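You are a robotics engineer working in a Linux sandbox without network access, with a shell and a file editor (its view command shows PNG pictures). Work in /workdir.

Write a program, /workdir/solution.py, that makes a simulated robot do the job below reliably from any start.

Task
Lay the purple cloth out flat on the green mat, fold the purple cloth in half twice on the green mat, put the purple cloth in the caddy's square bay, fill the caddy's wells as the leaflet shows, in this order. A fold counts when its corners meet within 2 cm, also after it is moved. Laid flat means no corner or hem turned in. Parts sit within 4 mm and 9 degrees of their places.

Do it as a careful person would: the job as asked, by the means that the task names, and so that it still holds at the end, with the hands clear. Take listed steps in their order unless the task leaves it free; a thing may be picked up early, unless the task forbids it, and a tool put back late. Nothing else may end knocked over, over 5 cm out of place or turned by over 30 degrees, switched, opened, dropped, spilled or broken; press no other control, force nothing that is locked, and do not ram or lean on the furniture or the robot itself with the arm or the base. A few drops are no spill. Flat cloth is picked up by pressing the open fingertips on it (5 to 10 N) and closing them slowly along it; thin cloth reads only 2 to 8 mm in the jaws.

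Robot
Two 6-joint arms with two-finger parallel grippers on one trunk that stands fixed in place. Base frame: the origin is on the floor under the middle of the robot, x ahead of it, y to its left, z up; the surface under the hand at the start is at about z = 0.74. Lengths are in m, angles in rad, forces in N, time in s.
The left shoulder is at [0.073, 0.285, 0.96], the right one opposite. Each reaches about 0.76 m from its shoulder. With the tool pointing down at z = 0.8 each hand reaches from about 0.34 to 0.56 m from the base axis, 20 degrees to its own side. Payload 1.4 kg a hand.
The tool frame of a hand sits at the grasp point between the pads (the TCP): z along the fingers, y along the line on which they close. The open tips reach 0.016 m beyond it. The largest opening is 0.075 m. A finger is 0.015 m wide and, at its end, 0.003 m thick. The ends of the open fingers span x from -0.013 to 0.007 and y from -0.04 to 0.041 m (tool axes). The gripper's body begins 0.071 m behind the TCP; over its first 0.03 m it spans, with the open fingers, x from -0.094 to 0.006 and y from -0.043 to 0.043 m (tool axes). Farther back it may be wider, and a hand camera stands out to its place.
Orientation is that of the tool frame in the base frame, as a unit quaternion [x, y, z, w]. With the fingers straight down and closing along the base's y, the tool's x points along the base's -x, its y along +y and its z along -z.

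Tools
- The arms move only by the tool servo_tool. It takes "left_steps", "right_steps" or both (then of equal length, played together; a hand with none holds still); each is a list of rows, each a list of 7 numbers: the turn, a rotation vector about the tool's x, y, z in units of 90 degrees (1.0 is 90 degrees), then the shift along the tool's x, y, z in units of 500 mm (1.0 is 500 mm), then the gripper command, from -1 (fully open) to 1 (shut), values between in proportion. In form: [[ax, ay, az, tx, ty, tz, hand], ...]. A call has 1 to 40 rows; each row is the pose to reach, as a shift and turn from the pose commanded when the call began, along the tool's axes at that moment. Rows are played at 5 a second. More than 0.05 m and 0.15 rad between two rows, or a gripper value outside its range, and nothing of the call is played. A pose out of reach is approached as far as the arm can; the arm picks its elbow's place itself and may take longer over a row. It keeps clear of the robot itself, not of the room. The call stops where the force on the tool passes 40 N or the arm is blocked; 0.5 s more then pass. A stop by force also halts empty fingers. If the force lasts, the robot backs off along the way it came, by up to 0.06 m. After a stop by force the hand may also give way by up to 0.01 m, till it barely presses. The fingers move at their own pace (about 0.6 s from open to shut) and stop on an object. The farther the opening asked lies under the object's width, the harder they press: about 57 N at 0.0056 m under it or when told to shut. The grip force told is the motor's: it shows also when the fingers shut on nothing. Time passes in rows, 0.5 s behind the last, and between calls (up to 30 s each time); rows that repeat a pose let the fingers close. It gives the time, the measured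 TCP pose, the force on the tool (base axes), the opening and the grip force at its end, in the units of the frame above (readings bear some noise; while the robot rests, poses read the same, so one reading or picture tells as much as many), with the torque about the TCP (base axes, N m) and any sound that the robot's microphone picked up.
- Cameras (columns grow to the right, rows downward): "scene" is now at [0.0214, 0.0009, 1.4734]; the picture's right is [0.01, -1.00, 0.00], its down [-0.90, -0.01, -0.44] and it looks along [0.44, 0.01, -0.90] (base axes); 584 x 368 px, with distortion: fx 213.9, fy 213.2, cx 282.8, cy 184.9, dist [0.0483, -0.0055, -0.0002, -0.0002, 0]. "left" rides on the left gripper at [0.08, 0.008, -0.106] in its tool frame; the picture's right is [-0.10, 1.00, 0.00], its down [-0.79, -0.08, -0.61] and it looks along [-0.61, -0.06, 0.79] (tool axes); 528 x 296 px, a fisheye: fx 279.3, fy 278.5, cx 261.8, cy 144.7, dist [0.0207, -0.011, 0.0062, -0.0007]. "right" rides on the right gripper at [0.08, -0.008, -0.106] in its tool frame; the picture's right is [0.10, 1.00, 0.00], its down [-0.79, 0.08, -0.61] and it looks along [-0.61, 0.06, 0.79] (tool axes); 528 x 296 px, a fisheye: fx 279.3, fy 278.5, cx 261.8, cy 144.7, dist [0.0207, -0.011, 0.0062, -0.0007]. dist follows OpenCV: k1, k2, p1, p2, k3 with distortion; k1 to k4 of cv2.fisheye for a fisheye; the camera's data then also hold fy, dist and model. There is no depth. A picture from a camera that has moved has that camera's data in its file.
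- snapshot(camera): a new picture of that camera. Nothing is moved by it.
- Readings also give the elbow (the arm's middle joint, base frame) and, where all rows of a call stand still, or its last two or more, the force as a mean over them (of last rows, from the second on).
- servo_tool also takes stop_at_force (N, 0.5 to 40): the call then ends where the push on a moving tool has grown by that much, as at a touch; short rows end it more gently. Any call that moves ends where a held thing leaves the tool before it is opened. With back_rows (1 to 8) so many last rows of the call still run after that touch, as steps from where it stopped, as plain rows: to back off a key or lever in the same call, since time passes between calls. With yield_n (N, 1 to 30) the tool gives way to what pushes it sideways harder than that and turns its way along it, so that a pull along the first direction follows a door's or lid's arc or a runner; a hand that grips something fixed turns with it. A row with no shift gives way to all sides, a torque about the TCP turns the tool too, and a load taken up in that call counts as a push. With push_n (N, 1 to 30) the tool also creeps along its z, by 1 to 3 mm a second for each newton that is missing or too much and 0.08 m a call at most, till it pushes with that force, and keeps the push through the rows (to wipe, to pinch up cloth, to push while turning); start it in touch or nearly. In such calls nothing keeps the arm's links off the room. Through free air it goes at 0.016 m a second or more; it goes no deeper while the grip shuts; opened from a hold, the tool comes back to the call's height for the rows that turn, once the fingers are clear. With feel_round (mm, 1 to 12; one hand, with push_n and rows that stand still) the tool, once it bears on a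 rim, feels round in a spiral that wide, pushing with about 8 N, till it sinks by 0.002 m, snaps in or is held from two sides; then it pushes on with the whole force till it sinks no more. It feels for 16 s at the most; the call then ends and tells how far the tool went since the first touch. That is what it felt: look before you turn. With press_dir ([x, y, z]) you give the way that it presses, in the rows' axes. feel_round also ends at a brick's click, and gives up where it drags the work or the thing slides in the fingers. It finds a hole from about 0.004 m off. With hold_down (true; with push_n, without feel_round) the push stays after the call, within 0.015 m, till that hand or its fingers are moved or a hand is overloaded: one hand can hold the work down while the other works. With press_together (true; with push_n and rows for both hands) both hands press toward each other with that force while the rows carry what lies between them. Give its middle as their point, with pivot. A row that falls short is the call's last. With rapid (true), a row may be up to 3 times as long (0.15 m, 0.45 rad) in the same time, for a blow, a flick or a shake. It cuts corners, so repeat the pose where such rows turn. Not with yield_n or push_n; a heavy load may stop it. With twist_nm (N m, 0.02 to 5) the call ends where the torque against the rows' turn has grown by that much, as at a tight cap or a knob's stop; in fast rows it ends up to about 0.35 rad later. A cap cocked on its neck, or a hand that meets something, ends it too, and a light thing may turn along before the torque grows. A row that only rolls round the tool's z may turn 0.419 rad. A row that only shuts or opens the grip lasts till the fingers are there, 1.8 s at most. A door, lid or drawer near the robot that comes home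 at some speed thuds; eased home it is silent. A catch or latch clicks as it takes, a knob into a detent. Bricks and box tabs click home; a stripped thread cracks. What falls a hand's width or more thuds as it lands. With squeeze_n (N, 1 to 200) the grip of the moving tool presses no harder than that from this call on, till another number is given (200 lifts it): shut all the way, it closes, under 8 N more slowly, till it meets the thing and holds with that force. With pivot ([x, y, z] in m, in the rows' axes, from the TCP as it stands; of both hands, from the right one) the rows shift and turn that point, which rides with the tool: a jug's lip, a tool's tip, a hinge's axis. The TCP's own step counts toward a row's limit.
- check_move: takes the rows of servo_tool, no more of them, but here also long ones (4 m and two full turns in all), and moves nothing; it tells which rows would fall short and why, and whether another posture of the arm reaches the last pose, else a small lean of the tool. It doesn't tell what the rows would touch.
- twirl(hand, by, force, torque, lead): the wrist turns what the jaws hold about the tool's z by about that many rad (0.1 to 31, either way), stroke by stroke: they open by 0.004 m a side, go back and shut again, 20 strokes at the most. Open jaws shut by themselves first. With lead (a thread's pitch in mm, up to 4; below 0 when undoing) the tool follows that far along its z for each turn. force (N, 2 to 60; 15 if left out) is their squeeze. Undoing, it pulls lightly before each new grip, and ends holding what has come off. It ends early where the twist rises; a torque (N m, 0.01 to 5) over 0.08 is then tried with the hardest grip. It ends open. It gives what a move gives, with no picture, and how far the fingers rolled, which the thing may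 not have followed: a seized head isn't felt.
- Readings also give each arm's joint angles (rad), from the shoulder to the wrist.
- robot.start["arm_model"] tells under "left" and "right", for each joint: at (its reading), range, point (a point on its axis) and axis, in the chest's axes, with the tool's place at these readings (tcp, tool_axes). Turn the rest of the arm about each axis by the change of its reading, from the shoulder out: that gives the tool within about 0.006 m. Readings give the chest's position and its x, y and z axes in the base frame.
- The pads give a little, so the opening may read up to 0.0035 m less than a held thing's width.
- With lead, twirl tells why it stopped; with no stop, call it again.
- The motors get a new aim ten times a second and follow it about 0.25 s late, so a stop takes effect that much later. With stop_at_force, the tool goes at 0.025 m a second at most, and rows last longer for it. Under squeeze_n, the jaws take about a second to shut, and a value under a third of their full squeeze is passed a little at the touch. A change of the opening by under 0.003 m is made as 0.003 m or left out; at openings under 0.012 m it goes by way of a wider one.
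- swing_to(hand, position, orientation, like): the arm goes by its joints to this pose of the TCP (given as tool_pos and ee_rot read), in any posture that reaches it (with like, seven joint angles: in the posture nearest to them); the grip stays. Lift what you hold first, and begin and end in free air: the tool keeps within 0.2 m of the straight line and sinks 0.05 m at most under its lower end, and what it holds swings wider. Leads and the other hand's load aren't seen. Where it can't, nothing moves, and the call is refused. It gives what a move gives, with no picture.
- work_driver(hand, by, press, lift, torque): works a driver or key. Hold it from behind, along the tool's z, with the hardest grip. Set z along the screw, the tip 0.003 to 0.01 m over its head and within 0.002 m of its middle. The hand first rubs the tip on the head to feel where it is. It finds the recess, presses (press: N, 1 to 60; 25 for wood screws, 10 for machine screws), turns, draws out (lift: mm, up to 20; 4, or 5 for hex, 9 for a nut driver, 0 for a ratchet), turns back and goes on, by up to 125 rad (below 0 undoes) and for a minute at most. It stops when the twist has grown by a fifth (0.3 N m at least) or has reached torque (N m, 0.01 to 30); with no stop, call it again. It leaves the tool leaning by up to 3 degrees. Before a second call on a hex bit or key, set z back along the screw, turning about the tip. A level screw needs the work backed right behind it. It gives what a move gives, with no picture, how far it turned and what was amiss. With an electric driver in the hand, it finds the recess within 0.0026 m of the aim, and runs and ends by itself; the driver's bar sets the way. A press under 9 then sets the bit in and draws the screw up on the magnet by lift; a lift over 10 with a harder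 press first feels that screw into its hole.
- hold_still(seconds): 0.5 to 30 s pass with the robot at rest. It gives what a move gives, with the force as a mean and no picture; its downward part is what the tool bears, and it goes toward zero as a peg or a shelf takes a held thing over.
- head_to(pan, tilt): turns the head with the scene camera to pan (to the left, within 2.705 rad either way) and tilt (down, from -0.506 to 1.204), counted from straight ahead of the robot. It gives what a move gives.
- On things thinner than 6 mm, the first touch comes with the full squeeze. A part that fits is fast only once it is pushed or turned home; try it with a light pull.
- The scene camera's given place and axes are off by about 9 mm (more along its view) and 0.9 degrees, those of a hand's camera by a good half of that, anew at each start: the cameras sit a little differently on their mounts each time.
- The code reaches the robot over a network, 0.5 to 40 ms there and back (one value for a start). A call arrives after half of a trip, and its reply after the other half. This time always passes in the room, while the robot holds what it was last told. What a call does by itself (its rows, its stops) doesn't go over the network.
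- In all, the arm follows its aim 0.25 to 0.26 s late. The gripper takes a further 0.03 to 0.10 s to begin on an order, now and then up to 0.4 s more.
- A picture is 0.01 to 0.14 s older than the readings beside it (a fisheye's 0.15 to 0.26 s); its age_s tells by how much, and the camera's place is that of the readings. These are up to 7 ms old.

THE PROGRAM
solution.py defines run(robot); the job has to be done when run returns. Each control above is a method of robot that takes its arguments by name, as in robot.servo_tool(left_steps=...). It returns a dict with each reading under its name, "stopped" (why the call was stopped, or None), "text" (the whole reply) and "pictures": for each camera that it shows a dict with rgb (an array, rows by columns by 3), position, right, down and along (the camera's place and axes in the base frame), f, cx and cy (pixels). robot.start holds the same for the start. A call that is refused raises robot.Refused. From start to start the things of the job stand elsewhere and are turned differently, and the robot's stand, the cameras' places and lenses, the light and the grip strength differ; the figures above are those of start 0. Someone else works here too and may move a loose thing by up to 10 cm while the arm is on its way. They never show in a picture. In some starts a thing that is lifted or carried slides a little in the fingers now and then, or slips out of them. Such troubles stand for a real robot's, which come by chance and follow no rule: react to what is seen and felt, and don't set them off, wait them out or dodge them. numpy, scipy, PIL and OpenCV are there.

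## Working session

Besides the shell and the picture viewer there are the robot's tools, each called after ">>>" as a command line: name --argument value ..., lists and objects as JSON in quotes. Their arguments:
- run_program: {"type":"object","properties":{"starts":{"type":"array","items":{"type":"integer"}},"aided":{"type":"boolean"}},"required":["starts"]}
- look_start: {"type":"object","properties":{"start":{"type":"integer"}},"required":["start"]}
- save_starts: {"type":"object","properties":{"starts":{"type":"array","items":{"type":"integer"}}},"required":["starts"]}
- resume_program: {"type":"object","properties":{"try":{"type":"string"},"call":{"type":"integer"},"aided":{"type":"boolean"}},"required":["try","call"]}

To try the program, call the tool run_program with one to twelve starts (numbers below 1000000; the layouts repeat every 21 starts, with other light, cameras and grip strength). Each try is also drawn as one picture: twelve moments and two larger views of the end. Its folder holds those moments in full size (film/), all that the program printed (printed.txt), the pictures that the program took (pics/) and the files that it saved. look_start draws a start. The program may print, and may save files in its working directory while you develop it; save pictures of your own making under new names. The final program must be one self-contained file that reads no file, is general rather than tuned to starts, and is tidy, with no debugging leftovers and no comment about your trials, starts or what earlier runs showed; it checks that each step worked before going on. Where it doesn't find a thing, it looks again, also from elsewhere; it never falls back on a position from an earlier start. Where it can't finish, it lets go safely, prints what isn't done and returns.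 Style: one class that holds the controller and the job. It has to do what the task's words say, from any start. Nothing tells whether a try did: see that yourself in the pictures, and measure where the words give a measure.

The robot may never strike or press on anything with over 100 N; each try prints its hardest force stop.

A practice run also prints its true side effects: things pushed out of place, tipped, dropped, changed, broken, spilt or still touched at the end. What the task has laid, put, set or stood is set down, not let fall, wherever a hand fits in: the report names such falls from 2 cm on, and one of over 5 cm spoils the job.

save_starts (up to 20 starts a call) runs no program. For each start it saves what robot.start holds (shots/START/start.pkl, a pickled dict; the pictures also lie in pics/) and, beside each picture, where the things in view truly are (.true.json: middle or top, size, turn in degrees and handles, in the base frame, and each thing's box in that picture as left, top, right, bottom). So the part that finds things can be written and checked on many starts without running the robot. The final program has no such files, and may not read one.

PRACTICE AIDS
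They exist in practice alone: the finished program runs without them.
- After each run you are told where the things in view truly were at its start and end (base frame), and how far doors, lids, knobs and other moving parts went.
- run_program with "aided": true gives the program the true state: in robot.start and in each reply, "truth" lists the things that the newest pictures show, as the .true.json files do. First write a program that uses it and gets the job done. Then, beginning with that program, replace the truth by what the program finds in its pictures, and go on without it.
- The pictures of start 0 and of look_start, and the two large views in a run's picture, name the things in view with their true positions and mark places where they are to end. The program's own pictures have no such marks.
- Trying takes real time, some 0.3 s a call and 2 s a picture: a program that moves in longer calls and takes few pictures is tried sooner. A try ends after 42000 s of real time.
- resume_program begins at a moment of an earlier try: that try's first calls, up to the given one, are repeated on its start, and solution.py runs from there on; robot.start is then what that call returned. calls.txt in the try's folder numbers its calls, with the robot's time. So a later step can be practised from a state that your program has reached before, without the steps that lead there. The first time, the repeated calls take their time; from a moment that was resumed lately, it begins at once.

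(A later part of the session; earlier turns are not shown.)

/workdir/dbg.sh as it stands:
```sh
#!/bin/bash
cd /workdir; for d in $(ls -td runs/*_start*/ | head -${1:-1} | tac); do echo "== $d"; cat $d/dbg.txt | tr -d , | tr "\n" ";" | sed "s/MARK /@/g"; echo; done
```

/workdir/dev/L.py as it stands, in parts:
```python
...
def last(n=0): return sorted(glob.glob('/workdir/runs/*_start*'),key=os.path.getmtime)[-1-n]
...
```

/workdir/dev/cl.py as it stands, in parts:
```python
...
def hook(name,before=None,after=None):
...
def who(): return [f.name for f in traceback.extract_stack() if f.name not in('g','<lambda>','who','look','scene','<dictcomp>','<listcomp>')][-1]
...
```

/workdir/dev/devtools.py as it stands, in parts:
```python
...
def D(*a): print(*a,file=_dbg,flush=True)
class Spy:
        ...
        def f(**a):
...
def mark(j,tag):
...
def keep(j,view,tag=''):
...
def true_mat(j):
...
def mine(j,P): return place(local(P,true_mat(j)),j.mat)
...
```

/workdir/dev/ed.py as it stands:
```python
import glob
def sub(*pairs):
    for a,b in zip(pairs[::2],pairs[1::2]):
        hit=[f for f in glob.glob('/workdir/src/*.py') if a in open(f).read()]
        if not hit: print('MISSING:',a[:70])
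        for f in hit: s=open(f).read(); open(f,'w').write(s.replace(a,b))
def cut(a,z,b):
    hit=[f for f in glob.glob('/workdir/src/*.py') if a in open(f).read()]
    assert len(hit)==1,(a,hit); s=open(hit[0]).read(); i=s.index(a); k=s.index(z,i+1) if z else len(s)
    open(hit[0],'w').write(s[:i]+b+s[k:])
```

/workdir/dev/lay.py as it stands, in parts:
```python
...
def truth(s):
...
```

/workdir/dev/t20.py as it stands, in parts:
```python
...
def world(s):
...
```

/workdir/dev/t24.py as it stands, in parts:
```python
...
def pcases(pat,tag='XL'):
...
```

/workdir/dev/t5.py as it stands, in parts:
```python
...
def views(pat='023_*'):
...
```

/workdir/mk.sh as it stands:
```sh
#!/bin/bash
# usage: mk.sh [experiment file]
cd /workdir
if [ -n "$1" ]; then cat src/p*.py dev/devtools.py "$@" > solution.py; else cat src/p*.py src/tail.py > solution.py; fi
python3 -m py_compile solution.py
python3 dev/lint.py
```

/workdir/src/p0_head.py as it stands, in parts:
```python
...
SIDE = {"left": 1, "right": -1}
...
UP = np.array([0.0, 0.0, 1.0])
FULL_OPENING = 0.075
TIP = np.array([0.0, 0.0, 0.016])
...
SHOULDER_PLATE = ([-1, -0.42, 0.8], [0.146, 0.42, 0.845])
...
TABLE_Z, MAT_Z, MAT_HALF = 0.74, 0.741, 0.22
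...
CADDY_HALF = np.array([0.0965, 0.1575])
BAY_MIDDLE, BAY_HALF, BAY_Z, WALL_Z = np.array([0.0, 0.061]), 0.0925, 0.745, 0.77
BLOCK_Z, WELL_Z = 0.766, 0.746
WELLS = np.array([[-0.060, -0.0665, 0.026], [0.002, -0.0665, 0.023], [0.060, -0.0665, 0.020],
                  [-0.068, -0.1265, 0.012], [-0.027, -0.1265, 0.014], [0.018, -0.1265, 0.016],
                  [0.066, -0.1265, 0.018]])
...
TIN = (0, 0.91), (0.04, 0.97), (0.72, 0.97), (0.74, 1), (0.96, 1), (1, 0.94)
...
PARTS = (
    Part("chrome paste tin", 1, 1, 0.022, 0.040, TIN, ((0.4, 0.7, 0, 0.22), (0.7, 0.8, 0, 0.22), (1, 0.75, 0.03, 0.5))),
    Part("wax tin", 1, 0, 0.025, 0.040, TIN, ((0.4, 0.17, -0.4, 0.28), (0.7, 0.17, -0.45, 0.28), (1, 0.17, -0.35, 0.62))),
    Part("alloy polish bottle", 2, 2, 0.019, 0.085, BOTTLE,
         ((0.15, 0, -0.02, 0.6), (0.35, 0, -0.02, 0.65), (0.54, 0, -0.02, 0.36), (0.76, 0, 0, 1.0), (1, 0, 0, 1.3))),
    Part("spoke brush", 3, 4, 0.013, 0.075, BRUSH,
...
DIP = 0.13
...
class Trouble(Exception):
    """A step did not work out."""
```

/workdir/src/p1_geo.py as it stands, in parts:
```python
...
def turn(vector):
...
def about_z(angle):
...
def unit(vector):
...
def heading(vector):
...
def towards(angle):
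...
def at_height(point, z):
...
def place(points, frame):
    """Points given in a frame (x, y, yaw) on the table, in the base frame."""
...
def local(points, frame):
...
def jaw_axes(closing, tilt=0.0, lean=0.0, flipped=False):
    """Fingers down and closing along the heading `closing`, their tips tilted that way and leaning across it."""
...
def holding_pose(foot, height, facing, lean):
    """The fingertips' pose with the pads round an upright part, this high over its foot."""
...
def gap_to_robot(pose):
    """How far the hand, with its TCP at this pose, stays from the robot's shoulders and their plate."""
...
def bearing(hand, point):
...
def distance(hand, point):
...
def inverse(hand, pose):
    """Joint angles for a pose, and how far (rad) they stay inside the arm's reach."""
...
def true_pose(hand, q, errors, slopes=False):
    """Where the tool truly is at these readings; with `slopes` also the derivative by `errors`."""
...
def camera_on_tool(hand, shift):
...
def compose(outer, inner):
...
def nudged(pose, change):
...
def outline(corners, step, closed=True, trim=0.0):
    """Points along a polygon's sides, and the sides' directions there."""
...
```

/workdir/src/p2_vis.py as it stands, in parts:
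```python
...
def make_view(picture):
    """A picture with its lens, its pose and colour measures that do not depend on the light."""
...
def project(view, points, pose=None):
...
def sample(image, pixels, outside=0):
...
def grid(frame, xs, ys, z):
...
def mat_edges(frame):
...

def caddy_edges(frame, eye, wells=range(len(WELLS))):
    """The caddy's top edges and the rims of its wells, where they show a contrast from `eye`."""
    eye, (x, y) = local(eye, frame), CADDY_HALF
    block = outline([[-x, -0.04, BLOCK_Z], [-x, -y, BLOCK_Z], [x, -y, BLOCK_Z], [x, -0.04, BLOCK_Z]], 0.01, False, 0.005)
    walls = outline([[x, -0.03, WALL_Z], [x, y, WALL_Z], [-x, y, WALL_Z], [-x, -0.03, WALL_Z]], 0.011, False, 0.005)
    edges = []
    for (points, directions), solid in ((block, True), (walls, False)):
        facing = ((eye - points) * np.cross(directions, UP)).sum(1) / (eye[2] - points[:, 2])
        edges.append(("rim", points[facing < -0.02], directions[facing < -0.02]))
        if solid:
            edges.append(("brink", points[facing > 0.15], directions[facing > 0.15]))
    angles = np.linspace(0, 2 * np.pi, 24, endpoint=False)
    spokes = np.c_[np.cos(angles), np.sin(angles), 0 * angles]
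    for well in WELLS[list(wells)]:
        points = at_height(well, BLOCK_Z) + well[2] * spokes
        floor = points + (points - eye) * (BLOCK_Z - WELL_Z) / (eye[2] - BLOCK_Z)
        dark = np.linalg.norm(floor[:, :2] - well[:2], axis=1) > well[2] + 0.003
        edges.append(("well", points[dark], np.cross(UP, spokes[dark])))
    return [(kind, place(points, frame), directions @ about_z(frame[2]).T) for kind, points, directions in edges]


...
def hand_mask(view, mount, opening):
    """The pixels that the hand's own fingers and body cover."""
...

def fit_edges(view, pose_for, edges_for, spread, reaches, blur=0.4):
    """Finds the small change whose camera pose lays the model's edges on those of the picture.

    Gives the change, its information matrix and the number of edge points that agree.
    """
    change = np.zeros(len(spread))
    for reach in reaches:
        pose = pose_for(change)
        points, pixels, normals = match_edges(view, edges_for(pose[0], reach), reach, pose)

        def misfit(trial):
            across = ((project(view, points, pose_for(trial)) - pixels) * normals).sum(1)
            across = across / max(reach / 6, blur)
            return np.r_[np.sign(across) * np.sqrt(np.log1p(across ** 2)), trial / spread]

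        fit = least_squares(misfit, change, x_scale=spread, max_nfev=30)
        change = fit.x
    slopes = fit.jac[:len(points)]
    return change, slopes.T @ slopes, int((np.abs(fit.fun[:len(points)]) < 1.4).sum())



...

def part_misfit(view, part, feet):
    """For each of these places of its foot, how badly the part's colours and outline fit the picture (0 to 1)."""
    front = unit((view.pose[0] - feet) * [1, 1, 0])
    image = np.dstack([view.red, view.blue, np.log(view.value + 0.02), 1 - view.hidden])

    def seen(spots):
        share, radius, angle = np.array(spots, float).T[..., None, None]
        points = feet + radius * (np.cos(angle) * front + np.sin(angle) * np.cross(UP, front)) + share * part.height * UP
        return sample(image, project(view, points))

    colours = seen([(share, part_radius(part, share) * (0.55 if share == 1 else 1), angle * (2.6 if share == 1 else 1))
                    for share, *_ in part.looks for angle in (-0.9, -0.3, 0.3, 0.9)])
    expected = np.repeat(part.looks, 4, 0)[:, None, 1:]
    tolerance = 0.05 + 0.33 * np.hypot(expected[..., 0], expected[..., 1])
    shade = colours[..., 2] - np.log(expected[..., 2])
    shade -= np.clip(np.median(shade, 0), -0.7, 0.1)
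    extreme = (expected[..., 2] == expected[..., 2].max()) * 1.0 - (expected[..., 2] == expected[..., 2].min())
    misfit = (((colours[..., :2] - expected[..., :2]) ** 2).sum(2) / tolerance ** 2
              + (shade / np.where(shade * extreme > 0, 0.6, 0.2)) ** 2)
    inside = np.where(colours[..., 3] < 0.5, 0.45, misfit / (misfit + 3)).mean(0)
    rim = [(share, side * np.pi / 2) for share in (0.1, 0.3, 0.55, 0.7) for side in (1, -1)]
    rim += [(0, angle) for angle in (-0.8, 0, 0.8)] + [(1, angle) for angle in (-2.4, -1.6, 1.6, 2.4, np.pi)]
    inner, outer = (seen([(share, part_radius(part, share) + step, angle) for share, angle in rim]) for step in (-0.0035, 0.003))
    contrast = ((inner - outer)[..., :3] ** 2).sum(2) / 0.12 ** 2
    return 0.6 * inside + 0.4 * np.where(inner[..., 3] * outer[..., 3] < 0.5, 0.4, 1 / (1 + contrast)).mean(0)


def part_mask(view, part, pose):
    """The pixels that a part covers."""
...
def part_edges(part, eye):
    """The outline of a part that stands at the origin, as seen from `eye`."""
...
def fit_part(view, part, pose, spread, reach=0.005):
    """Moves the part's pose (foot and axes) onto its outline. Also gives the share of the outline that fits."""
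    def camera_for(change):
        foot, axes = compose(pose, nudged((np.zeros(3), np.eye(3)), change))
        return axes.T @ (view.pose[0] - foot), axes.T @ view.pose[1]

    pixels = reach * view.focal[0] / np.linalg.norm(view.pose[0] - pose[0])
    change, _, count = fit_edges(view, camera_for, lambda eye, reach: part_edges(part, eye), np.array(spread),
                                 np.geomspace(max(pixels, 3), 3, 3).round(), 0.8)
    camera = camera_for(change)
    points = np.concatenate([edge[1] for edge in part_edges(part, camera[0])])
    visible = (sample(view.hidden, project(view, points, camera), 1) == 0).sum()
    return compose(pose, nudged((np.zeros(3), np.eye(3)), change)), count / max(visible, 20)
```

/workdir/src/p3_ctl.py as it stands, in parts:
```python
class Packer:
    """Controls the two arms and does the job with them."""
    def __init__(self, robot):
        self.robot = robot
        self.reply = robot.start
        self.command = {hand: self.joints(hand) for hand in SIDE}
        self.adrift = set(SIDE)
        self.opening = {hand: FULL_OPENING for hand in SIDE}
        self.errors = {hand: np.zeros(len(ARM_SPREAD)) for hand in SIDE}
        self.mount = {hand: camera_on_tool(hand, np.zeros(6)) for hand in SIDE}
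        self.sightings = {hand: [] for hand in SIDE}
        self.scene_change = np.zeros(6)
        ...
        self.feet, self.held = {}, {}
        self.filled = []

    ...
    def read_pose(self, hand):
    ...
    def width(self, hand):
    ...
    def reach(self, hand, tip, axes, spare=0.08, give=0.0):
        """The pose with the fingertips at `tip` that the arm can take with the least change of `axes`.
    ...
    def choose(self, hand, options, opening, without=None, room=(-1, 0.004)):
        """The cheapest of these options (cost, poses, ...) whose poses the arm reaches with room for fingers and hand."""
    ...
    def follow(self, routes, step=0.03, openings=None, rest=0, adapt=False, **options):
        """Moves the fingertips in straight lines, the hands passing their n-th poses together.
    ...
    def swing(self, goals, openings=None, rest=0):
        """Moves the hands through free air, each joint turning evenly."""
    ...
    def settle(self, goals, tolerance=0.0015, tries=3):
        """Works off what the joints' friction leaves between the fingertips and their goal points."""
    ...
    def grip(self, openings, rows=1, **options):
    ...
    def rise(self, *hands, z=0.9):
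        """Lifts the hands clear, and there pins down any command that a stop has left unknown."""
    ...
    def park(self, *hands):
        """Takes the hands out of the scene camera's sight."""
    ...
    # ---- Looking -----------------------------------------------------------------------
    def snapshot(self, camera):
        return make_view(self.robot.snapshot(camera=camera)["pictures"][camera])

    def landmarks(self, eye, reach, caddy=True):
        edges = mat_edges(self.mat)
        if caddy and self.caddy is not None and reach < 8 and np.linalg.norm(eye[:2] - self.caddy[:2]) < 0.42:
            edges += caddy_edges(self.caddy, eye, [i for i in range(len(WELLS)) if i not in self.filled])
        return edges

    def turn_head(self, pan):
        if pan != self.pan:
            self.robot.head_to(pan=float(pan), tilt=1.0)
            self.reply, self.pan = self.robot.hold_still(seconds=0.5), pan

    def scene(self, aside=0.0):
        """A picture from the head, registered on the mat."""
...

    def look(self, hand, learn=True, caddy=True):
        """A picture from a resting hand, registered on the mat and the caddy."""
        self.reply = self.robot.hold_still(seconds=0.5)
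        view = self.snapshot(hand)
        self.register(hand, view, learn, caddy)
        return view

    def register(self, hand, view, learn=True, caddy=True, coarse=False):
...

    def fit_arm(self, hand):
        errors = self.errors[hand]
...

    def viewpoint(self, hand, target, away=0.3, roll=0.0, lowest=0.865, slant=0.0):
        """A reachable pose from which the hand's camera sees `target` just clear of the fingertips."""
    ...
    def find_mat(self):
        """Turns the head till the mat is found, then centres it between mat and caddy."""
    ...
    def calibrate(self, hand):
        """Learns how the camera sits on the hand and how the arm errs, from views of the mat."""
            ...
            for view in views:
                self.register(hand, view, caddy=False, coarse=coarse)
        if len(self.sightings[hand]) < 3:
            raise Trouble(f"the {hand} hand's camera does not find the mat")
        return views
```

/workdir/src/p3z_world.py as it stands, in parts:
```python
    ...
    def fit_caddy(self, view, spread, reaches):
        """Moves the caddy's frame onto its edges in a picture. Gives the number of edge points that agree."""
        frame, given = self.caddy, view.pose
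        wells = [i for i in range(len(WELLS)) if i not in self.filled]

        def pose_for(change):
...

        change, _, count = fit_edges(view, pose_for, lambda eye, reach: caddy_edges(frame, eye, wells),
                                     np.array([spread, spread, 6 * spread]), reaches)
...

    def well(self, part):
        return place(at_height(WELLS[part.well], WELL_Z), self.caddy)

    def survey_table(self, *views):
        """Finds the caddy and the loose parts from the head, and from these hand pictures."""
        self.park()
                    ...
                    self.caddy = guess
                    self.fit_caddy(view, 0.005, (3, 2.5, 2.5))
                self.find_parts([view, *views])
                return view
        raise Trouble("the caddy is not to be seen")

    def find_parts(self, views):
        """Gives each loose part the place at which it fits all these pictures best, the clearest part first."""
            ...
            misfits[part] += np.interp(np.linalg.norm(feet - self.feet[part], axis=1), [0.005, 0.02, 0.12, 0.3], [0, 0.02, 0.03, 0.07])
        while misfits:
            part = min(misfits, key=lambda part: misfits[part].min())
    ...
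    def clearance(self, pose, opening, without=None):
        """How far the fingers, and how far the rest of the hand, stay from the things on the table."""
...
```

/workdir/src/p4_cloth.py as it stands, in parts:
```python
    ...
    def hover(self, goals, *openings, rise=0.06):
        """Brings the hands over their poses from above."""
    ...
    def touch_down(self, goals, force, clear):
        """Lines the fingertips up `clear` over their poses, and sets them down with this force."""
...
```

```bash
cd /workdir/dev && cat > t30.py <<'E'
from t24 import *
for d,e,p,c,tilt in pcases('068*'):
    v=vw(e); f,R=e['part']; o=[]
    for dz in (0.006,0,-.006,-.012,-.018):
        (g,_),sh=fit_part(v,p,(f+dz*R[:,2],R),[0.003, 0.001, 0.0004, 0.01, 0.03, 1e-4]); o.append(int(100*sh))
    (g,_),sh=fit_part(v,p,(f,R),[0.005, 0.001, 0.008, 0.01, 0.05, 1e-4],.008)
    if np.argmax(o)!=1 or o[1]<60: print(d[-7:],p.name[:5],o,'loose',np.round((g-f)@R*1e3).astype(int),int(100*sh),'true dz %.0f'%(1e3*(c[2]-p.height/2-f[2])))
    else: print(o[1]-max(o[0],*o[2:]),end=' ')
E
python3 t30.py
```

```text
11 14 11 start11 alloy [51, 58, 53, 64, 43] loose [0 0 0] 65 true dz -2
11 15 13 start11 visor [38, 45, 37, 44, 34] loose [2 0 1] 42 true dz -1
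30 20 start22 alloy [36, 59, 59, 51, 36] loose [ 5  0 -7] 57 true dz -2
14 16 start22 saddl [40, 50, 38, 35, 35] loose [-3  0  1] 50 true dz -1
start22 visor [50, 56, 53, 41, 40] loose [-2  0  3] 55 true dz 1
start37 chrom [34, 46, 48, 57, 38] loose [0 0 0] 53 true dz -1
12 start37 alloy [60, 58, 59, 48, 65] loose [-1  1  0] 57 true dz 0
9 start37 spoke [49, 52, 62, 51, 52] loose [0 0 0] 67 true dz -1
start37 touch [48, 54, 40, 47, 47] loose [0 0 0] 50 true dz -1
start37 touch [50, 51, 60, 50, 46] loose [ 1  0 -1] 55 true dz -1
9 start37 saddl [43, 42, 60, 57, 62] loose [1 0 2] 60 true dz -1
start37 visor [59, 57, 56, 58, 56] loose [0 0 0] 56 true dz -3
_start4 chrom [21, 37, 60, 53, 58] loose [ 4  1 -8] 60 true dz -9
_start4 chrom [40, 63, 42, 65, 29] loose [ 0  0 -1] 53 true dz -9
_start4 chrom [33, 39, 49, 58, 54] loose [-8 -2  7] 55 true dz -9
_start4 chrom [32, 41, 63, 33, 45] loose [ 8  3 -8] 68 true dz -9
2 10 _start4 chrom [39, 46, 71, 36, 48] loose [ 6  2 -7] 73 true dz -9
_start4 chrom [35, 55, 44, 56, 62] loose [-3 -1  2] 48 true dz -8
22 _start4 alloy [51, 59, 53, 50, 54] loose [ 4  0 -6] 59 true dz -0
10 10 _start4 visor [39, 52, 41, 43, 36] loose [-1  0  0] 43 true dz -2
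_start4 visor [42, 45, 54, 43, 43] loose [0 0 1] 61 true dz 2
6 11 _start5 chrom [40, 55, 40, 50, 37] loose [-1  0  1] 69 true dz 1
25 24 22 12 17 17 _start5 wax t [55, 60, 47, 61, 56] loose [0 0 0] 63 true dz -2
17 11 14 _start5 touch [32, 43, 44, 38, 48] loose [-4 -1  0] 47 true dz -0
_start5 saddl [50, 57, 63, 47, 48] loose [-3  0  2] 69 true dz 2
7 _start5 saddl [65, 59, 44, 48, 51] loose [-3  0  2] 61 true dz 2
_start5 saddl [50, 59, 51, 59, 45] loose [-3  0  2] 63 true dz 1
_start5 saddl [52, 56, 56, 49, 53] loose [-3  0  2] 66 true dz 1
8 _start5 saddl [46, 50, 50, 46, 43] loose [-3  0  1] 60 true dz 1
_start5 saddl [51, 48, 48, 43, 55] loose [-3  0  1] 67 true dz 1
_start5 visor [50, 57, 37, 43, 33] loose [  3   1 -10] 43 true dz 2
2 13 18 1 _start6 touch [22, 52, 42, 31, 41] loose [ 1  0 -3] 31 true dz 0
_start6 touch [59, 61, 67, 56, 62] loose [ 0  0 -1] 55 true dz -0
_start6 saddl [45, 55, 47, 61, 51] loose [0 0 0] 61 true dz 0
_start6 visor [33, 33, 34, 45, 50] loose [  2   0 -15] 33 true dz 3
```

```bash
cd /workdir && cat > src/p5_parts.py <<'E'

    # ---- Filling the wells -------------------------------------------------------------
    def slide_caddy(self, shift):
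        """Slides the caddy this far to the left, with both open fingertips against the end wall of its bay."""
        hand, way, options = "right", np.sign(shift) * towards(self.caddy[2] + np.pi / 2), []
        wall = place([0, CADDY_HALF[1], WALL_Z - 0.015], self.caddy)
        for lean, flipped in product(np.arange(0, 0.9, 0.05), (0, 1)):
            axes = jaw_axes(self.caddy[2], 0, lean, flipped)
            options.append((abs(lean - 0.55 * (shift < 0)), [(wall + gone * way, axes) for gone in (-0.03, abs(shift))]))
        start, end = self.choose(hand, options, FULL_OPENING)[0]
        self.hover({hand: start}, FULL_OPENING, rise=0.08)
        if self.look(hand).support < 25:
            raise Trouble("the caddy is not where it was seen")
        self.touch_down({hand: start}, 0, 0.025)
        self.follow({hand: [end]}, 0.006)
        self.follow({hand: [(self.pose(hand)[0] - 0.015 * way, end[1])]}, 0.008)

    def plan_hold(self, part, foot, height, lean, play, dips=(0,)):
        """The roomiest pose in which the right hand holds a part that stands at `foot`, and tilts it by one of `dips`."""
        opening, facing, options = 2 * (part.radius + play), bearing("right", foot), []
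        for swivel, dip in product(np.arange(-1.8, 1.81, 0.15), dips):
            tip, axes = holding_pose(foot, height, facing + swivel, lean)
            if inverse("right", (tip - axes @ TIP, axes))[1] > -0.1:
                tilt = turn(dip * np.cross(UP, axes[:, 1]))
                poses = [(tip, axes)] + [(foot + tilt @ (tip - foot) + lift, tilt @ axes)
                                         for lift in (0.012 * UP, 0.035 * UP + 0.008 * towards(facing))]
                fingers, body = np.min([self.clearance(pose, opening, part) for pose in poses[:2]], 0)
                cost = 0.15 * abs(swivel) + np.maximum([0.008 - fingers, 0.02 - body, 0.03 - gap_to_robot(poses[0])], 0) @ [60, 30, 30]
                options.append((cost, poses, cost, dip))
        poses, cost, dip = self.choose("right", options, opening, part, (0.002, 0.004))
        return SimpleNamespace(cost=cost, tip=poses[0][0], axes=poses[0][1], side=np.sign(dip) * poses[0][1][:, 1])

    def plan_move(self, part):
        """How the right hand takes a loose part, and how it sets it into its well."""
        heights = [(0, 0.034), (0.2, 0.6 * part.height), (0.6, part.height - 0.005)][:1 if part.profile is TIN else 3]
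        grips = sorted((extra + abs(lean - 0.2), height, lean) for extra, height in heights for lean in np.arange(0, 1.01, 0.1))
        least, best = np.inf, None
        for cost, height, lean in grips:
            if cost < least:
                with suppress(Trouble):
                    seating = self.plan_hold(part, self.well(part) + 0.003 * UP, height, lean, 0.004, (DIP, -DIP))
                    taking = self.plan_hold(part, self.feet[part], height, lean, 0.01)
                    if cost + taking.cost + seating.cost < least:
                        least, best = cost + taking.cost + seating.cost, (taking, seating)
        if best is None:
            raise Trouble(f"the hand has no way to move the {part.name}")
        return best

    def spot_part(self, view, part):
        """Refines a loose part's place in a hand picture. Tells whether it still stands about there."""
        steps = np.arange(-0.016, 0.0161, 0.002)
        feet = grid((*self.feet[part][:2], 0), steps, steps, self.feet[part][2]).reshape(-1, 3)
        misfit = part_misfit(view, part, feet)
        view.quality = misfit.min()
        if misfit.min() > 0.45:
            self.ruled_out.append((part, self.feet[part]))
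            return False
        self.feet[part] = fit_part(view, part, (feet[misfit.argmin()], np.eye(3)), [0.004] * 2 + [1e-4] * 4)[0]
        return True

    def take_part(self, part):
        """Takes hold of a loose part. Gives the plan for seating it."""
        hand, taking = "right", self.plan_move(part)[0]
        spot = at_height(taking.tip - 0.11 * taking.axes[:, 2], 0.87)
        eye = spot + taking.axes @ (self.mount[hand][0] - TIP)
        spot[0] += max(SHOULDER_PLATE[1][0] + 0.02 - eye[0], 0) * (eye[1] > SHOULDER_PLATE[0][1])
        self.rise(hand, z=0.875)
        self.swing({hand: self.reach(hand, spot, taking.axes)}, {hand: FULL_OPENING})
        if not self.spot_part(self.look(hand), part):
            raise Trouble(f"the {part.name} is not where it was seen")
        taking, seating = self.plan_move(part)
        foot = self.feet[part]
        self.follow({hand: [(at_height(taking.tip, foot[2] + 0.115), taking.axes)]}, openings={hand: 2 * (part.radius + 0.01)}, adapt=True)
        self.touch_down({hand: (taking.tip, taking.axes)}, 0, foot[2] + part.height + 0.012 - taking.tip[2])
        self.settle({hand: taking.tip}, 0.0015, 2)
        self.grip({hand: 0.0}, squeeze_n=200)
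        tip, axes = self.pose(hand)
        if not part.radius < self.width(hand) + 0.004 < 2 * part.radius + 0.01:
            self.grip({hand: 2 * (part.radius + 0.01)})
            raise Trouble(f"the fingers missed the {part.name}")
        upright = about_z(heading(axes[:, 1]) - np.pi / 2)
        self.held = {part: (axes.T @ (foot - tip + upright[:, 1] * ((tip - foot) @ upright[:, 1])), axes.T @ upright)}
        return seating

    def held_foot(self, part):
        return compose(self.pose("right"), self.held[part])[0]

    def carrying_pose(self, part, foot, axes, tilt=np.zeros(3)):
        """The pose, with about these axes, that has the held part's foot at `foot` and its top tilted as given."""
        held = self.held[part]
        axes = turn(np.cross(axes @ held[1][:, 2], unit(UP + tilt))) @ axes
        return foot - axes @ held[0], axes

    def carry_part(self, part, route):
        done = self.follow({"right": route}, adapt=True)
        if not done:
            self.reply = self.robot.hold_still(seconds=1.0)
        if self.width("right") < 0.008:
            self.held = {}
            raise Trouble(f"the {part.name} slipped out of the fingers")
        return done

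    def release_part(self, part):
        (tip, axes), top = self.pose("right"), self.held_foot(part)[2] + part.height
        self.held = {}
        self.grip({"right": self.width("right") + 0.01})
        self.follow({"right": [(at_height(tip, top + 0.025), axes)]}, 0.015, adapt=True)

    def line_up(self, part):
        """Looks at the held part and its well together. Gives the well's place as the arm reckons it."""
        view = self.look("right", ("caddy",))
        tool = view.tool[0] + view.tool[1] @ TIP, view.tool[1]
        foot, axes = fit_part(view, part, compose(tool, self.held[part]), [0.003, 0.001, 0.0004, 0.01, 0.03, 1e-4])
        view.part = foot, axes
        self.last_view = view
        self.held[part] = tool[1].T @ (foot - tool[0]), tool[1].T @ axes
        return self.held_foot(part) + self.well(part) - foot

    def dip_part(self, part, well, seating):
        """Dips the tilted part's low edge into the well, which centres it, and rights it on the way down."""
        def pose(offset, height, tilt):
            return self.carrying_pose(part, well + offset * seating.side + height * UP, seating.axes, tilt * seating.side)

        start = pose(-0.0015, 0.024 + DIP * part.radius, DIP)
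        self.follow({"right": [start]}, 0.004)
        self.settle({"right": start[0]}, 0.001)
        for stage in ([(-0.0015, 0.018, DIP), (0.0015, 0.014, DIP)], [(0.001, 0.011, DIP / 2), (0, 0.007, 0)], [(0, 0, 0)]):
            self.follow({"right": [pose(*station) for station in stage]}, 0.004)
            self.note(part, well)
            if self.held_foot(part)[2] - well[2] > max(stage[-1][1] + 0.005, 0.01):
                return False
        return True

    def seat_part(self, part, seating):
        """Sets the held part into its well, or back where it stood if it will not go in."""
        (tip, axes), well, lifted = self.pose("right"), self.well(part), TABLE_Z + 0.112
        way = [(tip + (lifted - self.held_foot(part)[2]) * UP, axes), self.carrying_pose(part, at_height(well, lifted), seating.axes)]
        route = way
        for miss in (0, 0, 0.002, -0.002, 0.004, -0.004):
            if not self.carry_part(part, route + [self.carrying_pose(part, well + 0.037 * UP, seating.axes, DIP * seating.side)]):
                break
            route, well = [], self.line_up(part)
            if self.dip_part(part, well + miss * np.cross(seating.side, UP), seating):
                self.release_part(part)
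                return
        self.carry_part(part, [(at_height(self.pose("right")[0], way[0][0][2]), self.pose("right")[1]), way[0], (tip + 0.03 * UP, axes)])
        self.follow({"right": [(tip, axes)]}, 0.005)
        self.release_part(part)
        raise Trouble(f"the {part.name} did not go into its well")

    def check_well(self, part):
        """Makes sure that the part stands on the floor of its well."""
        self.feet[part] = self.well(part)
        view = self.look("right", ("caddy",))
        steps = np.arange(-0.002, 0.0021, 0.001)
        feet = np.concatenate([grid((*self.well(part)[:2], 0), steps, steps, WELL_Z + lift).reshape(-1, 3) for lift in (0, 0.02)])
        misfit = part_misfit(view, part, feet, BLOCK_Z - WELL_Z)
        view.quality = misfit[:25].min(), misfit[25:].min()
        self.last_view = view
        self.feet[part] = feet[misfit.argmin()]
        if misfit.min() > 0.55 or self.feet[part][2] > WELL_Z + 0.01:
            raise Trouble(f"the {part.name} does not stand in its well")
        self.filled.append(part.well)
E
cat > /tmp/e.py <<'E'
import sys; sys.path.insert(0,'/workdir/dev')
from ed import *
sub('''def part_misfit(view, part, feet):
    """For each of these places of its foot, how badly the part's colours and outline fit the picture (0 to 1)."""''',
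'''def part_misfit(view, part, feet, sunk=0.0):
    """For each of these places of its foot, how badly the part's colours and outline fit the picture (0 to 1)."""''',
'''        return sample(image, project(view, points))

    colours''','''        return sample(image, project(view, points)) * (share * part.height >= sunk)

    colours''',
'''onto its outline. Also gives the share of the outline that fits."""''','''onto its outline."""''',
'''    change, _, count = fit_edges(view, camera_for, lambda eye, reach: part_edges(part, eye), np.array(spread),
                                 np.geomspace(max(pixels, 3), 3, 3).round(), 0.8)
    camera = camera_for(change)
    points = np.concatenate([edge[1] for edge in part_edges(part, camera[0])])
    visible = (sample(view.hidden, project(view, points, camera), 1) == 0).sum()
    return compose(pose, nudged((np.zeros(3), np.eye(3)), change)), count / max(visible, 20)''',
'''    change = fit_edges(view, camera_for, lambda eye: part_edges(part, eye), np.array(spread),
                       np.geomspace(max(pixels, 3), 3, 3).round(), 0.8)[0]
    return compose(pose, nudged((np.zeros(3), np.eye(3)), change))''',
'lambda eye, reach:','lambda eye:','edges_for(pose[0], reach), reach','edges_for(pose[0]), reach',
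'spread, reaches, blur=0.4):','spread, reaches, blur=0.4, start=0.0):',
'change = np.zeros(len(spread))\n    for reach','change = np.zeros(len(spread)) + start\n    for reach',
'self.filled = []','self.filled, self.ruled_out = [], []',
'self.register(hand, view, caddy=False, coarse=coarse)','self.register(hand, view, ("mat",), coarse)',
'''        if len(self.sightings[hand]) < 3:
            raise Trouble(f"the {hand} hand's camera does not find the mat")
        return views''','''        if len(self.sightings[hand]) < 3:
            raise Trouble(f"the {hand} hand's camera does not find the mat")''',
'''                view = self.snapshot(hand)
                read_axes = view.pose[1] @ camera_on_tool(hand, np.zeros(6))[1].T
                view.joints, view.opening = inverse(hand, (self.read_pose(hand)[0], read_axes))[0], self.width(hand)
                views.append(view)''','''                views.append(self.snapshot(hand))''')
cut('    def snapshot(self','    def turn_head','''    def snapshot(self, camera):
        view = make_view(self.robot.snapshot(camera=camera)["pictures"][camera])
        if camera in SIDE:
            read_axes = view.pose[1] @ camera_on_tool(camera, np.zeros(6))[1].T
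            view.joints, view.opening = inverse(camera, (self.read_pose(camera)[0], read_axes))[0], self.width(camera)
        return view

    def landmarks(self, eye, things):
        edges = mat_edges(self.mat) if "mat" in things else []
        if "caddy" in things and np.linalg.norm(eye[:2] - self.caddy[:2]) < 0.42:
            edges += caddy_edges(self.caddy, eye, self.filled)
        return edges

''')
sub('def caddy_edges(frame, eye, wells=range(len(WELLS))):','def caddy_edges(frame, eye, filled=()):','and the rims of its wells,','and the rims of its empty wells,',
'for well in WELLS[list(wells)]:','for well in np.delete(WELLS, list(filled), 0):',
'''        wells = [i for i in range(len(WELLS)) if i not in self.filled]
''','','caddy_edges(frame, eye, wells)','caddy_edges(frame, eye, self.filled)')
cut('    def look(self','    def fit_arm','''    def look(self, hand, things=("mat", "caddy")):
        """A picture from a resting hand, registered on the edges of these things."""
        self.reply = self.robot.hold_still(seconds=0.5)
        view = self.snapshot(hand)
        self.register(hand, view, things)
        return view

    def register(self, hand, view, things, coarse=False):
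        """Finds the hand's true pose from its picture, and learns the arm's errors from it."""
        mount = self.mount[hand]
        tool, fingers = true_pose(hand, view.joints, self.errors[hand]), hand_mask(view, mount, view.opening)
        view.pose, poses = compose(tool, mount), {part: (foot, np.eye(3)) for part, foot in self.feet.items()}
        poses.update({part: compose(tool, (foot + TIP, axes)) for part, (foot, axes) in self.held.items()})
        view.hidden = np.max([fingers] + [part_mask(view, part, pose) for part, pose in poses.items()], 0)
        spread, reaches = np.array([0.0025] * 3 + [0.007] * 3), (7, 4, 2.5)
        if coarse:
            spread, reaches = np.array([0.015] * 3 + [0.05] * 3), (45, 30, 18, 10, 6, 3, 2.5)
        starts = [np.zeros(6)] + [np.r_[0.006 * towards(angle), 0, 0, 0] for angle in range(6) if "mat" not in things]
        change, weight, view.support = max((
            fit_edges(view, lambda change: compose(nudged(tool, change), mount), lambda eye: self.landmarks(eye, things),
                      spread, reaches, start=start) for start in starts), key=lambda fit: fit[2] - np.linalg.norm(fit[0] / spread))
        view.tool, view.hidden = nudged(tool, change), fingers
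        view.pose = compose(view.tool, mount)
        if view.support >= 25:
            certainty = np.linalg.inv(4 * np.linalg.inv(weight + np.diag(spread ** -2.0) / 50)
                                      + np.diag([0.0008] * 3 + [0.002] * 3) ** 2)
            self.sightings[hand].append((view.joints, view.tool, np.linalg.cholesky(certainty).T))
            self.fit_arm(hand)

''')
sub('''    def well(self, part):''','''    def measure_caddy(self):
        """Refines the caddy's frame in a hand picture that also shows the mat."""
        self.rise("right")
        self.swing({"right": self.viewpoint("right", place([0, CADDY_HALF[1], WALL_Z], self.caddy), 0.38, 0, 0.885, 0.4)})
        view = self.look("right", ("mat",))
        self.fit_caddy(view, 0.005, (9, 5, 2.5))
        self.register("right", view, ("mat", "caddy"))
        self.fit_caddy(view, 0.005, (2.5,))

    def well(self, part):''',
'''                    self.fit_caddy(view, 0.005, (3, 2.5, 2.5))
                self.find_parts([view, *views])
                return view''','''                    self.fit_caddy(view, 0.005, (3, 2.5, 2.5))
                    self.measure_caddy()
                self.find_parts(view)
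                return view''',
'''    def survey_table(self, *views):
        """Finds the caddy and the loose parts from the head, and from these hand pictures."""''','''    def survey_table(self):
        """Finds the caddy and the loose parts from the head."""''')
cut('    def find_parts','        while misfits','''    def find_parts(self, view):
        """Gives each loose part the place at which it fits the picture best, the clearest part first."""
        feet = grid(self.mat, np.arange(-0.26, 0.2, 0.004), np.arange(-0.74, 0.22, 0.004), TABLE_Z).reshape(-1, 3)
        inside = local(feet, self.caddy)
        feet = feet[(inside[:, 0] < -CADDY_HALF[0]) | (np.abs(inside[:, 1]) > CADDY_HALF[1] + 0.15 * (inside[:, 0] > 0.12))]
        misfits = {part: part_misfit(view, part, feet) for part in PARTS if part.well not in self.filled}
        for part in misfits.keys() & self.feet.keys():
            misfits[part] += np.interp(np.linalg.norm(feet - self.feet[part], axis=1), [0.005, 0.02, 0.12, 0.3], [0, 0.02, 0.03, 0.07])
        for part, foot in self.ruled_out:
            if part in misfits:
                misfits[part] += 0.08 * (np.linalg.norm(feet - foot, axis=1) < 0.016)
''')
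sub("""        rest = self.rest""","") if 0 else None
E
python3 /tmp/e.py
cat > dev/pa.py <<'E'
def TP(j,p): 
    t=j.robot.truth[p.name]; return at_height(mine(j,t['centre']),t['foot_top_z'][0]),t['tilt']
def TC(j):
    c=j.robot.truth['caddy']
    if not hasattr(j,'c0'): j.c0=c['yaw']
    return np.r_[mine(j,c['centre'])[:2],j.mat[2]+np.radians(c['yaw']-j.c0)]
def TW(j,p): return place(at_height(WELLS[p.well],WELL_Z),TC(j))
def ii(v): return '(%s)'%' '.join('%.0f'%(1e3*x) for x in v)
def note(j,p,well):
    d=j.held_foot(p)-well; D('%.0f'%(1e3*d[2])+('F%.0f'%j.reply['right_force'][2] if j.reply['right_force'][2]>8 else ''))
Packer.note=note
hook('spot_part',after=lambda j,r,v,p: D('\n#'+p.name[:5],'q%.0f'%(100*v.quality)))
hook('measure_caddy',before=lambda j: D('cad',ii(j.caddy-TC(j))),after=lambda j,r: D(ii(j.caddy-TC(j))))
hook('take_part',after=lambda j,r,p: D('l%.1f h%.0f'%(np.arccos(-r.axes[2,2]),1e3*(j.pose('right')[0][2]-.74))))
def _lu(j,r,p):
    v=j.last_view; keep(j,v,'XL'+p.name[:5]); j.robot.pics[-1].update(part=v.part,k=PARTS.index(p),held=j.held[p],filled=list(j.filled),feet={PARTS.index(q):f for q,f in j.feet.items()}); P,tilt=TP(j,p)
    D('n%d'%v.support+ii((j.well(p)-v.part[0]-p.height/2*v.part[1][:,2]-(TW(j,p)-P))[:2]))
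hook('line_up',after=_lu)
E
cat > dev/e40.py <<'E'
hook('follow',after=lambda j,r,*a,**k: who()=='slide_caddy' and D('F',np.round(j.reply['right_force'])))
def experiment(j):
    j.park(); j.find_mat(); true_mat(j); TC(j); j.calibrate('right'); j.survey_table(); mark(j,'cal'); last={}
    home=j.caddy; far=lambda s: max(distance('right',j.well(p)+s*towards(home[2]+np.pi/2)) for p in PARTS)
    if far(0)>.665:
        s=next((s for s in np.arange(0,.14,.005) if far(s)<.64),.14); c=TC(j); j.slide_caddy(s); j.survey_table(); D('slid',ii([s]),ii(local(at_height(TC(j),0),c)),ii([TC(j)[2]-c[2]]),'far %.3f'%far(0))
    for p in PARTS:
      for k in range(3):
        try:
            keep(j,j.survey_table(),'XS')
            for q in PARTS:
                if q.well not in j.filled:
                    P,t=TP(j,q)
                    if np.linalg.norm(P-last.get(q,P))>.003: D('MOVED',q.name[:5],ii(P-last[q]),t)
                    last[q]=P
                    if np.linalg.norm(P-j.feet[q])>.012: D('WRONG',q.name[:5],ii(j.feet[q]-P))
            j.seat_part(p,j.take_part(p))
            try: j.check_well(p)
            except Trouble: D('NOTSEATED'); j.filled.append(p.well); j.feet[p]=j.well(p)
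            keep(j,j.last_view,'XA'+p.name[:5]); j.robot.pics[-1].update(k=PARTS.index(p)); P,t=TP(j,p); D('c%.0f/%.0f'%tuple(100*np.array(j.last_view.quality)),'OK' if t<5 and P[2]<.749 else 'BAD %s %d'%(ii(P-TW(j,p)),t)); break
        except Trouble as e: D(e)
    s=local(at_height(home,0),j.caddy)[1]
    if abs(s)>.02: c=TC(j); j.slide_caddy(s); j.survey_table(); D('slid',ii([s]),ii(local(at_height(TC(j),0),c)),ii([TC(j)[2]-c[2]]))
    j.park(); j.scene()
E
./mk.sh dev/cl.py dev/pa.py dev/e40.py; cat dev/t22.py
```

```text
from t20 import *
for s in range(21):
    j=world(s); o=[]; t=time.time()
    for p in [PARTS[i] for i in (1,0,2,3,4,5,6)]:
        w=j.well(p); f=j.feet[p]; r=j.plan_move(p,f,w+.006*UP)
        if r: 
            a,b=r; o.append('%.2f/%d/%+.1f/%d,%d'%(np.arccos(-a[1][2,2]),1e3*(a[0][2]-.74),wrap(heading(a[1][:,1])-np.pi/2-bearing('right',f)),1e3*j.clearance(a,2*p.radius+.02,p)[1],1e3*j.clearance(b,2*p.radius+.008,p)[1]))
        else: o.append('NONE')
        j.feet[p]=w
    print(s,*o,'%.0fs'%(time.time()-t))
```

```bash
cd /workdir/dev && cat > t22.py <<'E'
from t20 import *
from multiprocessing import Pool
def f(s):
    j=world(s); o=[]; t=time.time(); Y=towards(j.caddy[2]+np.pi/2)
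    far=lambda s: max(distance('right',j.well(p)+s*Y) for p in PARTS); d=0
    if far(0)>.665: d=next((s for s in np.arange(0,.14,.005) if far(s)<.64),.14); j.caddy=j.caddy+d*Y
    for p in PARTS:
        try: a,b=j.plan_move(p); o.append('%.1f/%d/%.1f'%(np.arccos(-a.axes[2,2]),1e3*(a.tip[2]-.74),a.cost+b.cost))
        except Trouble: o.append('NONE')
        j.feet[p]=j.well(p)
    return s,'d%.2f'%d,*o,'%.0fs'%(time.time()-t)
for r in Pool(4).map(f,range(21)): print(*r)
E
OMP_NUM_THREADS=1 python3 t22.py; nproc
```

```text
0 d0.00 0.2/23/0.1 0.2/23/0.1 0.3/23/0.2 0.2/23/0.5 0.1/23/0.3 0.5/37/0.2 0.3/23/0.2 10s
1 d0.00 0.2/23/0.2 0.2/23/0.2 0.5/40/0.0 0.3/23/0.2 0.2/23/0.2 0.6/38/0.1 0.4/23/0.2 7s
2 d0.00 0.2/23/0.2 0.2/23/0.1 0.5/40/0.0 0.2/23/0.1 0.2/23/0.2 0.5/23/0.4 0.3/23/0.2 6s
3 d0.00 0.3/23/0.2 0.2/23/0.1 0.5/23/0.2 0.2/23/0.1 0.2/23/0.1 0.5/37/0.0 0.3/23/0.2 6s
4 d0.00 0.2/23/0.3 0.2/23/0.1 0.2/23/0.1 0.0/35/0.8 0.2/23/0.2 0.2/23/0.1 0.0/44/0.4 15s
5 d0.00 0.5/23/0.2 0.2/23/0.2 0.8/41/0.1 0.4/23/0.2 0.3/23/0.3 0.9/39/0.3 0.6/44/0.0 7s
6 d0.00 0.2/23/0.1 0.2/23/0.2 0.2/23/0.2 0.1/59/0.3 0.0/24/0.4 0.4/37/0.1 0.2/23/0.3 13s
7 d0.00 0.4/23/0.2 0.2/23/0.2 0.6/41/0.0 0.3/23/0.2 0.2/23/0.2 0.7/38/0.1 0.5/43/0.0 6s
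8 d0.00 0.2/23/0.1 0.2/23/0.1 0.2/23/0.3 0.2/23/0.1 0.2/23/0.4 0.2/23/0.3 0.2/23/0.1 9s
9 d0.14 0.6/24/0.3 0.3/23/0.2 0.9/71/0.0 0.5/23/0.2 0.3/23/0.2 0.9/66/0.1 0.7/44/0.0 6s
10 d0.00 0.2/23/0.1 0.2/23/0.1 0.3/23/0.2 0.2/23/0.1 0.2/23/0.1 0.3/23/0.2 0.2/23/0.1 5s
11 d0.14 0.5/23/0.3 0.2/23/0.2 0.7/41/0.1 0.4/23/0.2 0.3/23/0.3 0.8/65/0.0 0.6/44/0.0 7s
12 d0.00 0.2/23/0.1 0.2/23/0.1 0.4/23/0.2 0.2/23/0.4 0.2/23/0.2 0.5/37/0.2 0.3/23/0.2 7s
13 d0.10 0.4/23/0.2 0.2/23/0.1 0.6/41/0.0 0.4/23/0.2 0.2/23/0.2 0.7/65/0.0 0.5/23/0.2 6s
14 d0.00 0.3/23/0.2 0.2/23/0.1 0.6/41/0.0 0.2/23/0.1 0.2/23/0.2 0.6/38/0.0 0.4/23/0.2 5s
15 d0.00 0.2/23/0.1 0.2/23/0.1 0.4/23/0.2 0.2/23/0.1 0.2/23/0.2 0.4/23/0.2 0.2/23/0.2 4s
16 d0.07 0.4/23/0.3 0.2/23/0.1 0.6/41/0.1 0.4/23/0.2 0.2/23/0.2 0.8/65/0.0 0.5/23/0.2 6s
17 d0.00 0.2/23/0.2 0.2/23/0.1 0.3/23/0.2 0.2/23/0.2 0.2/23/0.2 0.3/23/0.2 0.2/23/0.1 4s
18 d0.00 0.2/23/0.1 0.2/23/0.1 0.3/40/0.1 0.2/23/0.1 0.2/23/0.2 0.5/37/1.0 0.3/23/0.2 7s
19 d0.14 0.7/24/0.4 0.5/23/0.2 1.0/72/0.1 0.7/35/0.0 0.5/23/0.3 NONE 0.9/45/0.0 3s
20 d0.14 0.4/23/0.2 0.2/23/0.1 0.7/41/0.0 0.4/34/0.0 0.2/23/0.2 0.8/65/0.0 0.6/44/0.0 4s
2
```

>>> run_program --starts '[19,9,5,4]' --aided true

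```text
start 19: the program ran to its end; ended at 15 s after 15 calls; force stops 0; side effects: none; picture: runs/069_start19/film.png
truly, at the start (base frame, m): purple cloth middle [0.477, 0.059, 0.749], its own corners [[0.584, 0.065, 0.762], [0.306, -0.009, 0.766], [0.357, 0.016, 0.748], [0.594, 0.184, 0.743]], 43% lying open; green mat top [0.352, 0.326, 0.741], turned -55.0 degrees; caddy's square bay top [0.651, -0.049, 0.745], turned -55.0 degrees; wax tin middle [0.549, -0.165, 0.76], turned -64.0 degrees; chrome paste tin middle [0.569, -0.356, 0.76], turned 127.0 degrees; alloy polish bottle middle [0.506, -0.255, 0.782], turned -2.0 degrees; touch-up paint bottle middle [0.423, -0.13, 0.77], turned 67.0 degrees; visor spray bottle middle [0.578, -0.227, 0.785], turned 84.0 degrees; saddle soap bottle middle [0.474, -0.201, 0.78], turned 53.0 degrees; spoke brush middle [0.474, -0.079, 0.777], turned 132.0 degrees
truly, at the end (base frame, m):

start 9: the program ran to its end; ended at 15 s after 15 calls; force stops 0; side effects: none; picture: runs/069_start9/film.png
truly, at the start (base frame, m): purple cloth middle [0.444, 0.077, 0.749], its own corners [[0.552, 0.077, 0.762], [0.27, 0.02, 0.766], [0.322, 0.042, 0.748], [0.568, 0.195, 0.743]], 43% lying open; green mat top [0.335, 0.351, 0.741], turned -58.0 degrees; caddy's square bay top [0.612, -0.041, 0.745], turned -58.0 degrees; wax tin middle [0.456, -0.142, 0.76], turned 160.0 degrees; chrome paste tin middle [0.543, -0.28, 0.76], turned -63.0 degrees; alloy polish bottle middle [0.486, -0.214, 0.782], turned 154.0 degrees; touch-up paint bottle middle [0.546, -0.206, 0.77], turned -146.0 degrees; visor spray bottle middle [0.487, -0.337, 0.785], turned -43.0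 degrees; saddle soap bottle middle [0.374, -0.101, 0.78], turned -163.0 degrees; spoke brush middle [0.415, -0.217, 0.777], turned 168.0 degrees
truly, at the end (base frame, m):

start 5: the program ran to its end; ended at 15 s after 15 calls; force stops 0; side effects: none; picture: runs/069_start5/film.png
truly, at the start (base frame, m): purple cloth middle [0.496, 0.03, 0.749], its own corners [[0.598, -0.005, 0.762], [0.313, 0.033, 0.766], [0.369, 0.037, 0.748], [0.652, 0.101, 0.743]], 43% lying open; green mat top [0.483, 0.324, 0.741], turned -77.0 degrees; caddy's square bay top [0.617, -0.136, 0.745], turned -77.0 degrees; wax tin middle [0.435, -0.325, 0.76], turned 78.0 degrees; chrome paste tin middle [0.519, -0.397, 0.76], turned 119.0 degrees; alloy polish bottle middle [0.332, -0.085, 0.782], turned -128.0 degrees; touch-up paint bottle middle [0.457, -0.171, 0.77], turned 120.0 degrees; visor spray bottle middle [0.402, -0.161, 0.785], turned -155.0 degrees; saddle soap bottle middle [0.453, -0.089, 0.78], turned -150.0 degrees; spoke brush middle [0.43, -0.229, 0.777], turned -91.0 degrees
truly, at the end (base frame, m):

start 4: the program crashed; ended at 379 s after 286 calls; force stops 0; side effects: none; picture: runs/069_start4/film.png
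truly, at the start (base frame, m): purple cloth middle [0.485, 0.067, 0.749], its own corners [[0.561, -0.01, 0.762], [0.322, 0.151, 0.766], [0.375, 0.129, 0.748], [0.656, 0.061, 0.743]], 43% lying open; green mat top [0.604, 0.336, 0.741], turned -104.0 degrees; caddy's square bay top [0.519, -0.136, 0.745], turned -104.0 degrees; wax tin middle [0.35, -0.135, 0.76], turned 37.0 degrees; chrome paste tin middle [0.296, -0.302, 0.76], turned -45.0 degrees; alloy polish bottle middle [0.336, -0.237, 0.782], turned -118.0 degrees; touch-up paint bottle middle [0.283, -0.121, 0.77], turned 80.0 degrees; visor spray bottle middle [0.225, -0.309, 0.785], turned 80.0 degrees; saddle soap bottle middle [0.289, -0.025, 0.78], turned -131.0 degrees; spoke brush middle [0.202, -0.25, 0.777], turned 137.0 degrees; caddy middle [0.504, -0.195, 0.755], turned -104.0 degrees
truly, at the end (base frame, m): purple cloth middle [0.485, 0.067, 0.749], its own corners [[0.561, -0.01, 0.762], [0.322, 0.151, 0.766], [0.375, 0.129, 0.748], [0.656, 0.061, 0.743]], 43% lying open; green mat top [0.604, 0.336, 0.741], turned -104.0 degrees; caddy's square bay top [0.519, -0.136, 0.745], turned -104.0 degrees; wax tin middle [0.428, -0.245, 0.765], turned 15.0 degrees; chrome paste tin middle [0.49, -0.259, 0.765], turned 4.0 degrees; alloy polish bottle middle [0.545, -0.273, 0.787], turned -131.0 degrees; touch-up paint bottle middle [0.407, -0.301, 0.775], turned 14.0 degrees; visor spray bottle middle [0.311, -0.23, 0.755], turned -161.0 degrees; saddle soap bottle middle [0.537, -0.333, 0.785], turned 174.0 degrees; spoke brush middle [0.447, -0.312, 0.782], turned 163.0 degrees
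Traceback (most recent call last):
  File "solution.py", line 1658, in run
    np.save('lag.npy',spy.lag); pickle.dump(spy.pics,open('log.pkl','wb')); mark(j,'end'); robot.head_to(pan=2.5,tilt=-.4)
                                                                            ~~~~^^^^^^^^^
  File "solution.py", line 1638, in mark
    pickle.dump(state(j),open(f'state_{tag}.pkl','wb')); D('MARK',tag,j.robot.n,'t',round(j.reply['t']))
    ~~~~~~~~~~~^^^^^^^^^^^^^^^^^^^^^^^^^^^^^^^^^^^^^^^^
_pickle.PicklingError: Can't pickle <class '<run_path>.Part'>: import of module '<run_path>' failed
```

```bash
cd /workdir && ./dbg.sh 4 | sed 's/;#/\n#/g'
```

```text
== runs/069_start9/
EXC KeyError('caddy') ['experiment:1711' 'TC:1694'];@end 9 t 9;
== runs/069_start5/
EXC KeyError('caddy') ['experiment:1711' 'TC:1694'];@end 9 t 10;
== runs/069_start19/
EXC KeyError('caddy') ['experiment:1711' 'TC:1694'];@end 9 t 9;
== runs/069_start4/
cad (-0 -0 3);(-1 0 6);@cal 27 t 42;
#chrom q19;l0.2 h23;n72(-0 0);11;5;-1;c35/40 OK;
#wax t q16;l0.2 h23;n85(1 1);12;3;0;c34/44 OK;
#alloy q22;l0.2 h23;n41(-0 -0);10;3;-0;c28/41 OK;
#spoke q35;l0.0 h35;n33(-1 1);19;n28(-1 0);15;3;-2;c29/38 OK;
#touch q29;l0.2 h24;n18(-1 0);11;7;-1;c34/49 OK;
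#saddl q32;l0.2 h24;n34(-2 0);12;4;-2;c34/48 OK;
#visor q35;l0.0 h43;n26(-4 1);19;n27(-6 3);15;13;n28(-4 1);18;15;n27(-5 1);18;15;n28(-6 2);16;14;n30(-5 1);18;15;the visor spray bottle did not go into its well;MOVED visor (-4 0 0) 0;
#visor q36;l0.0 h43;!276 5r held thing left too;the visor spray bottle slipped out of the fingers;MOVED visor (90 79 -2) 90;WRONG visor (-17 24 2);
#visor q52;the visor spray bottle is not where it was seen;
```

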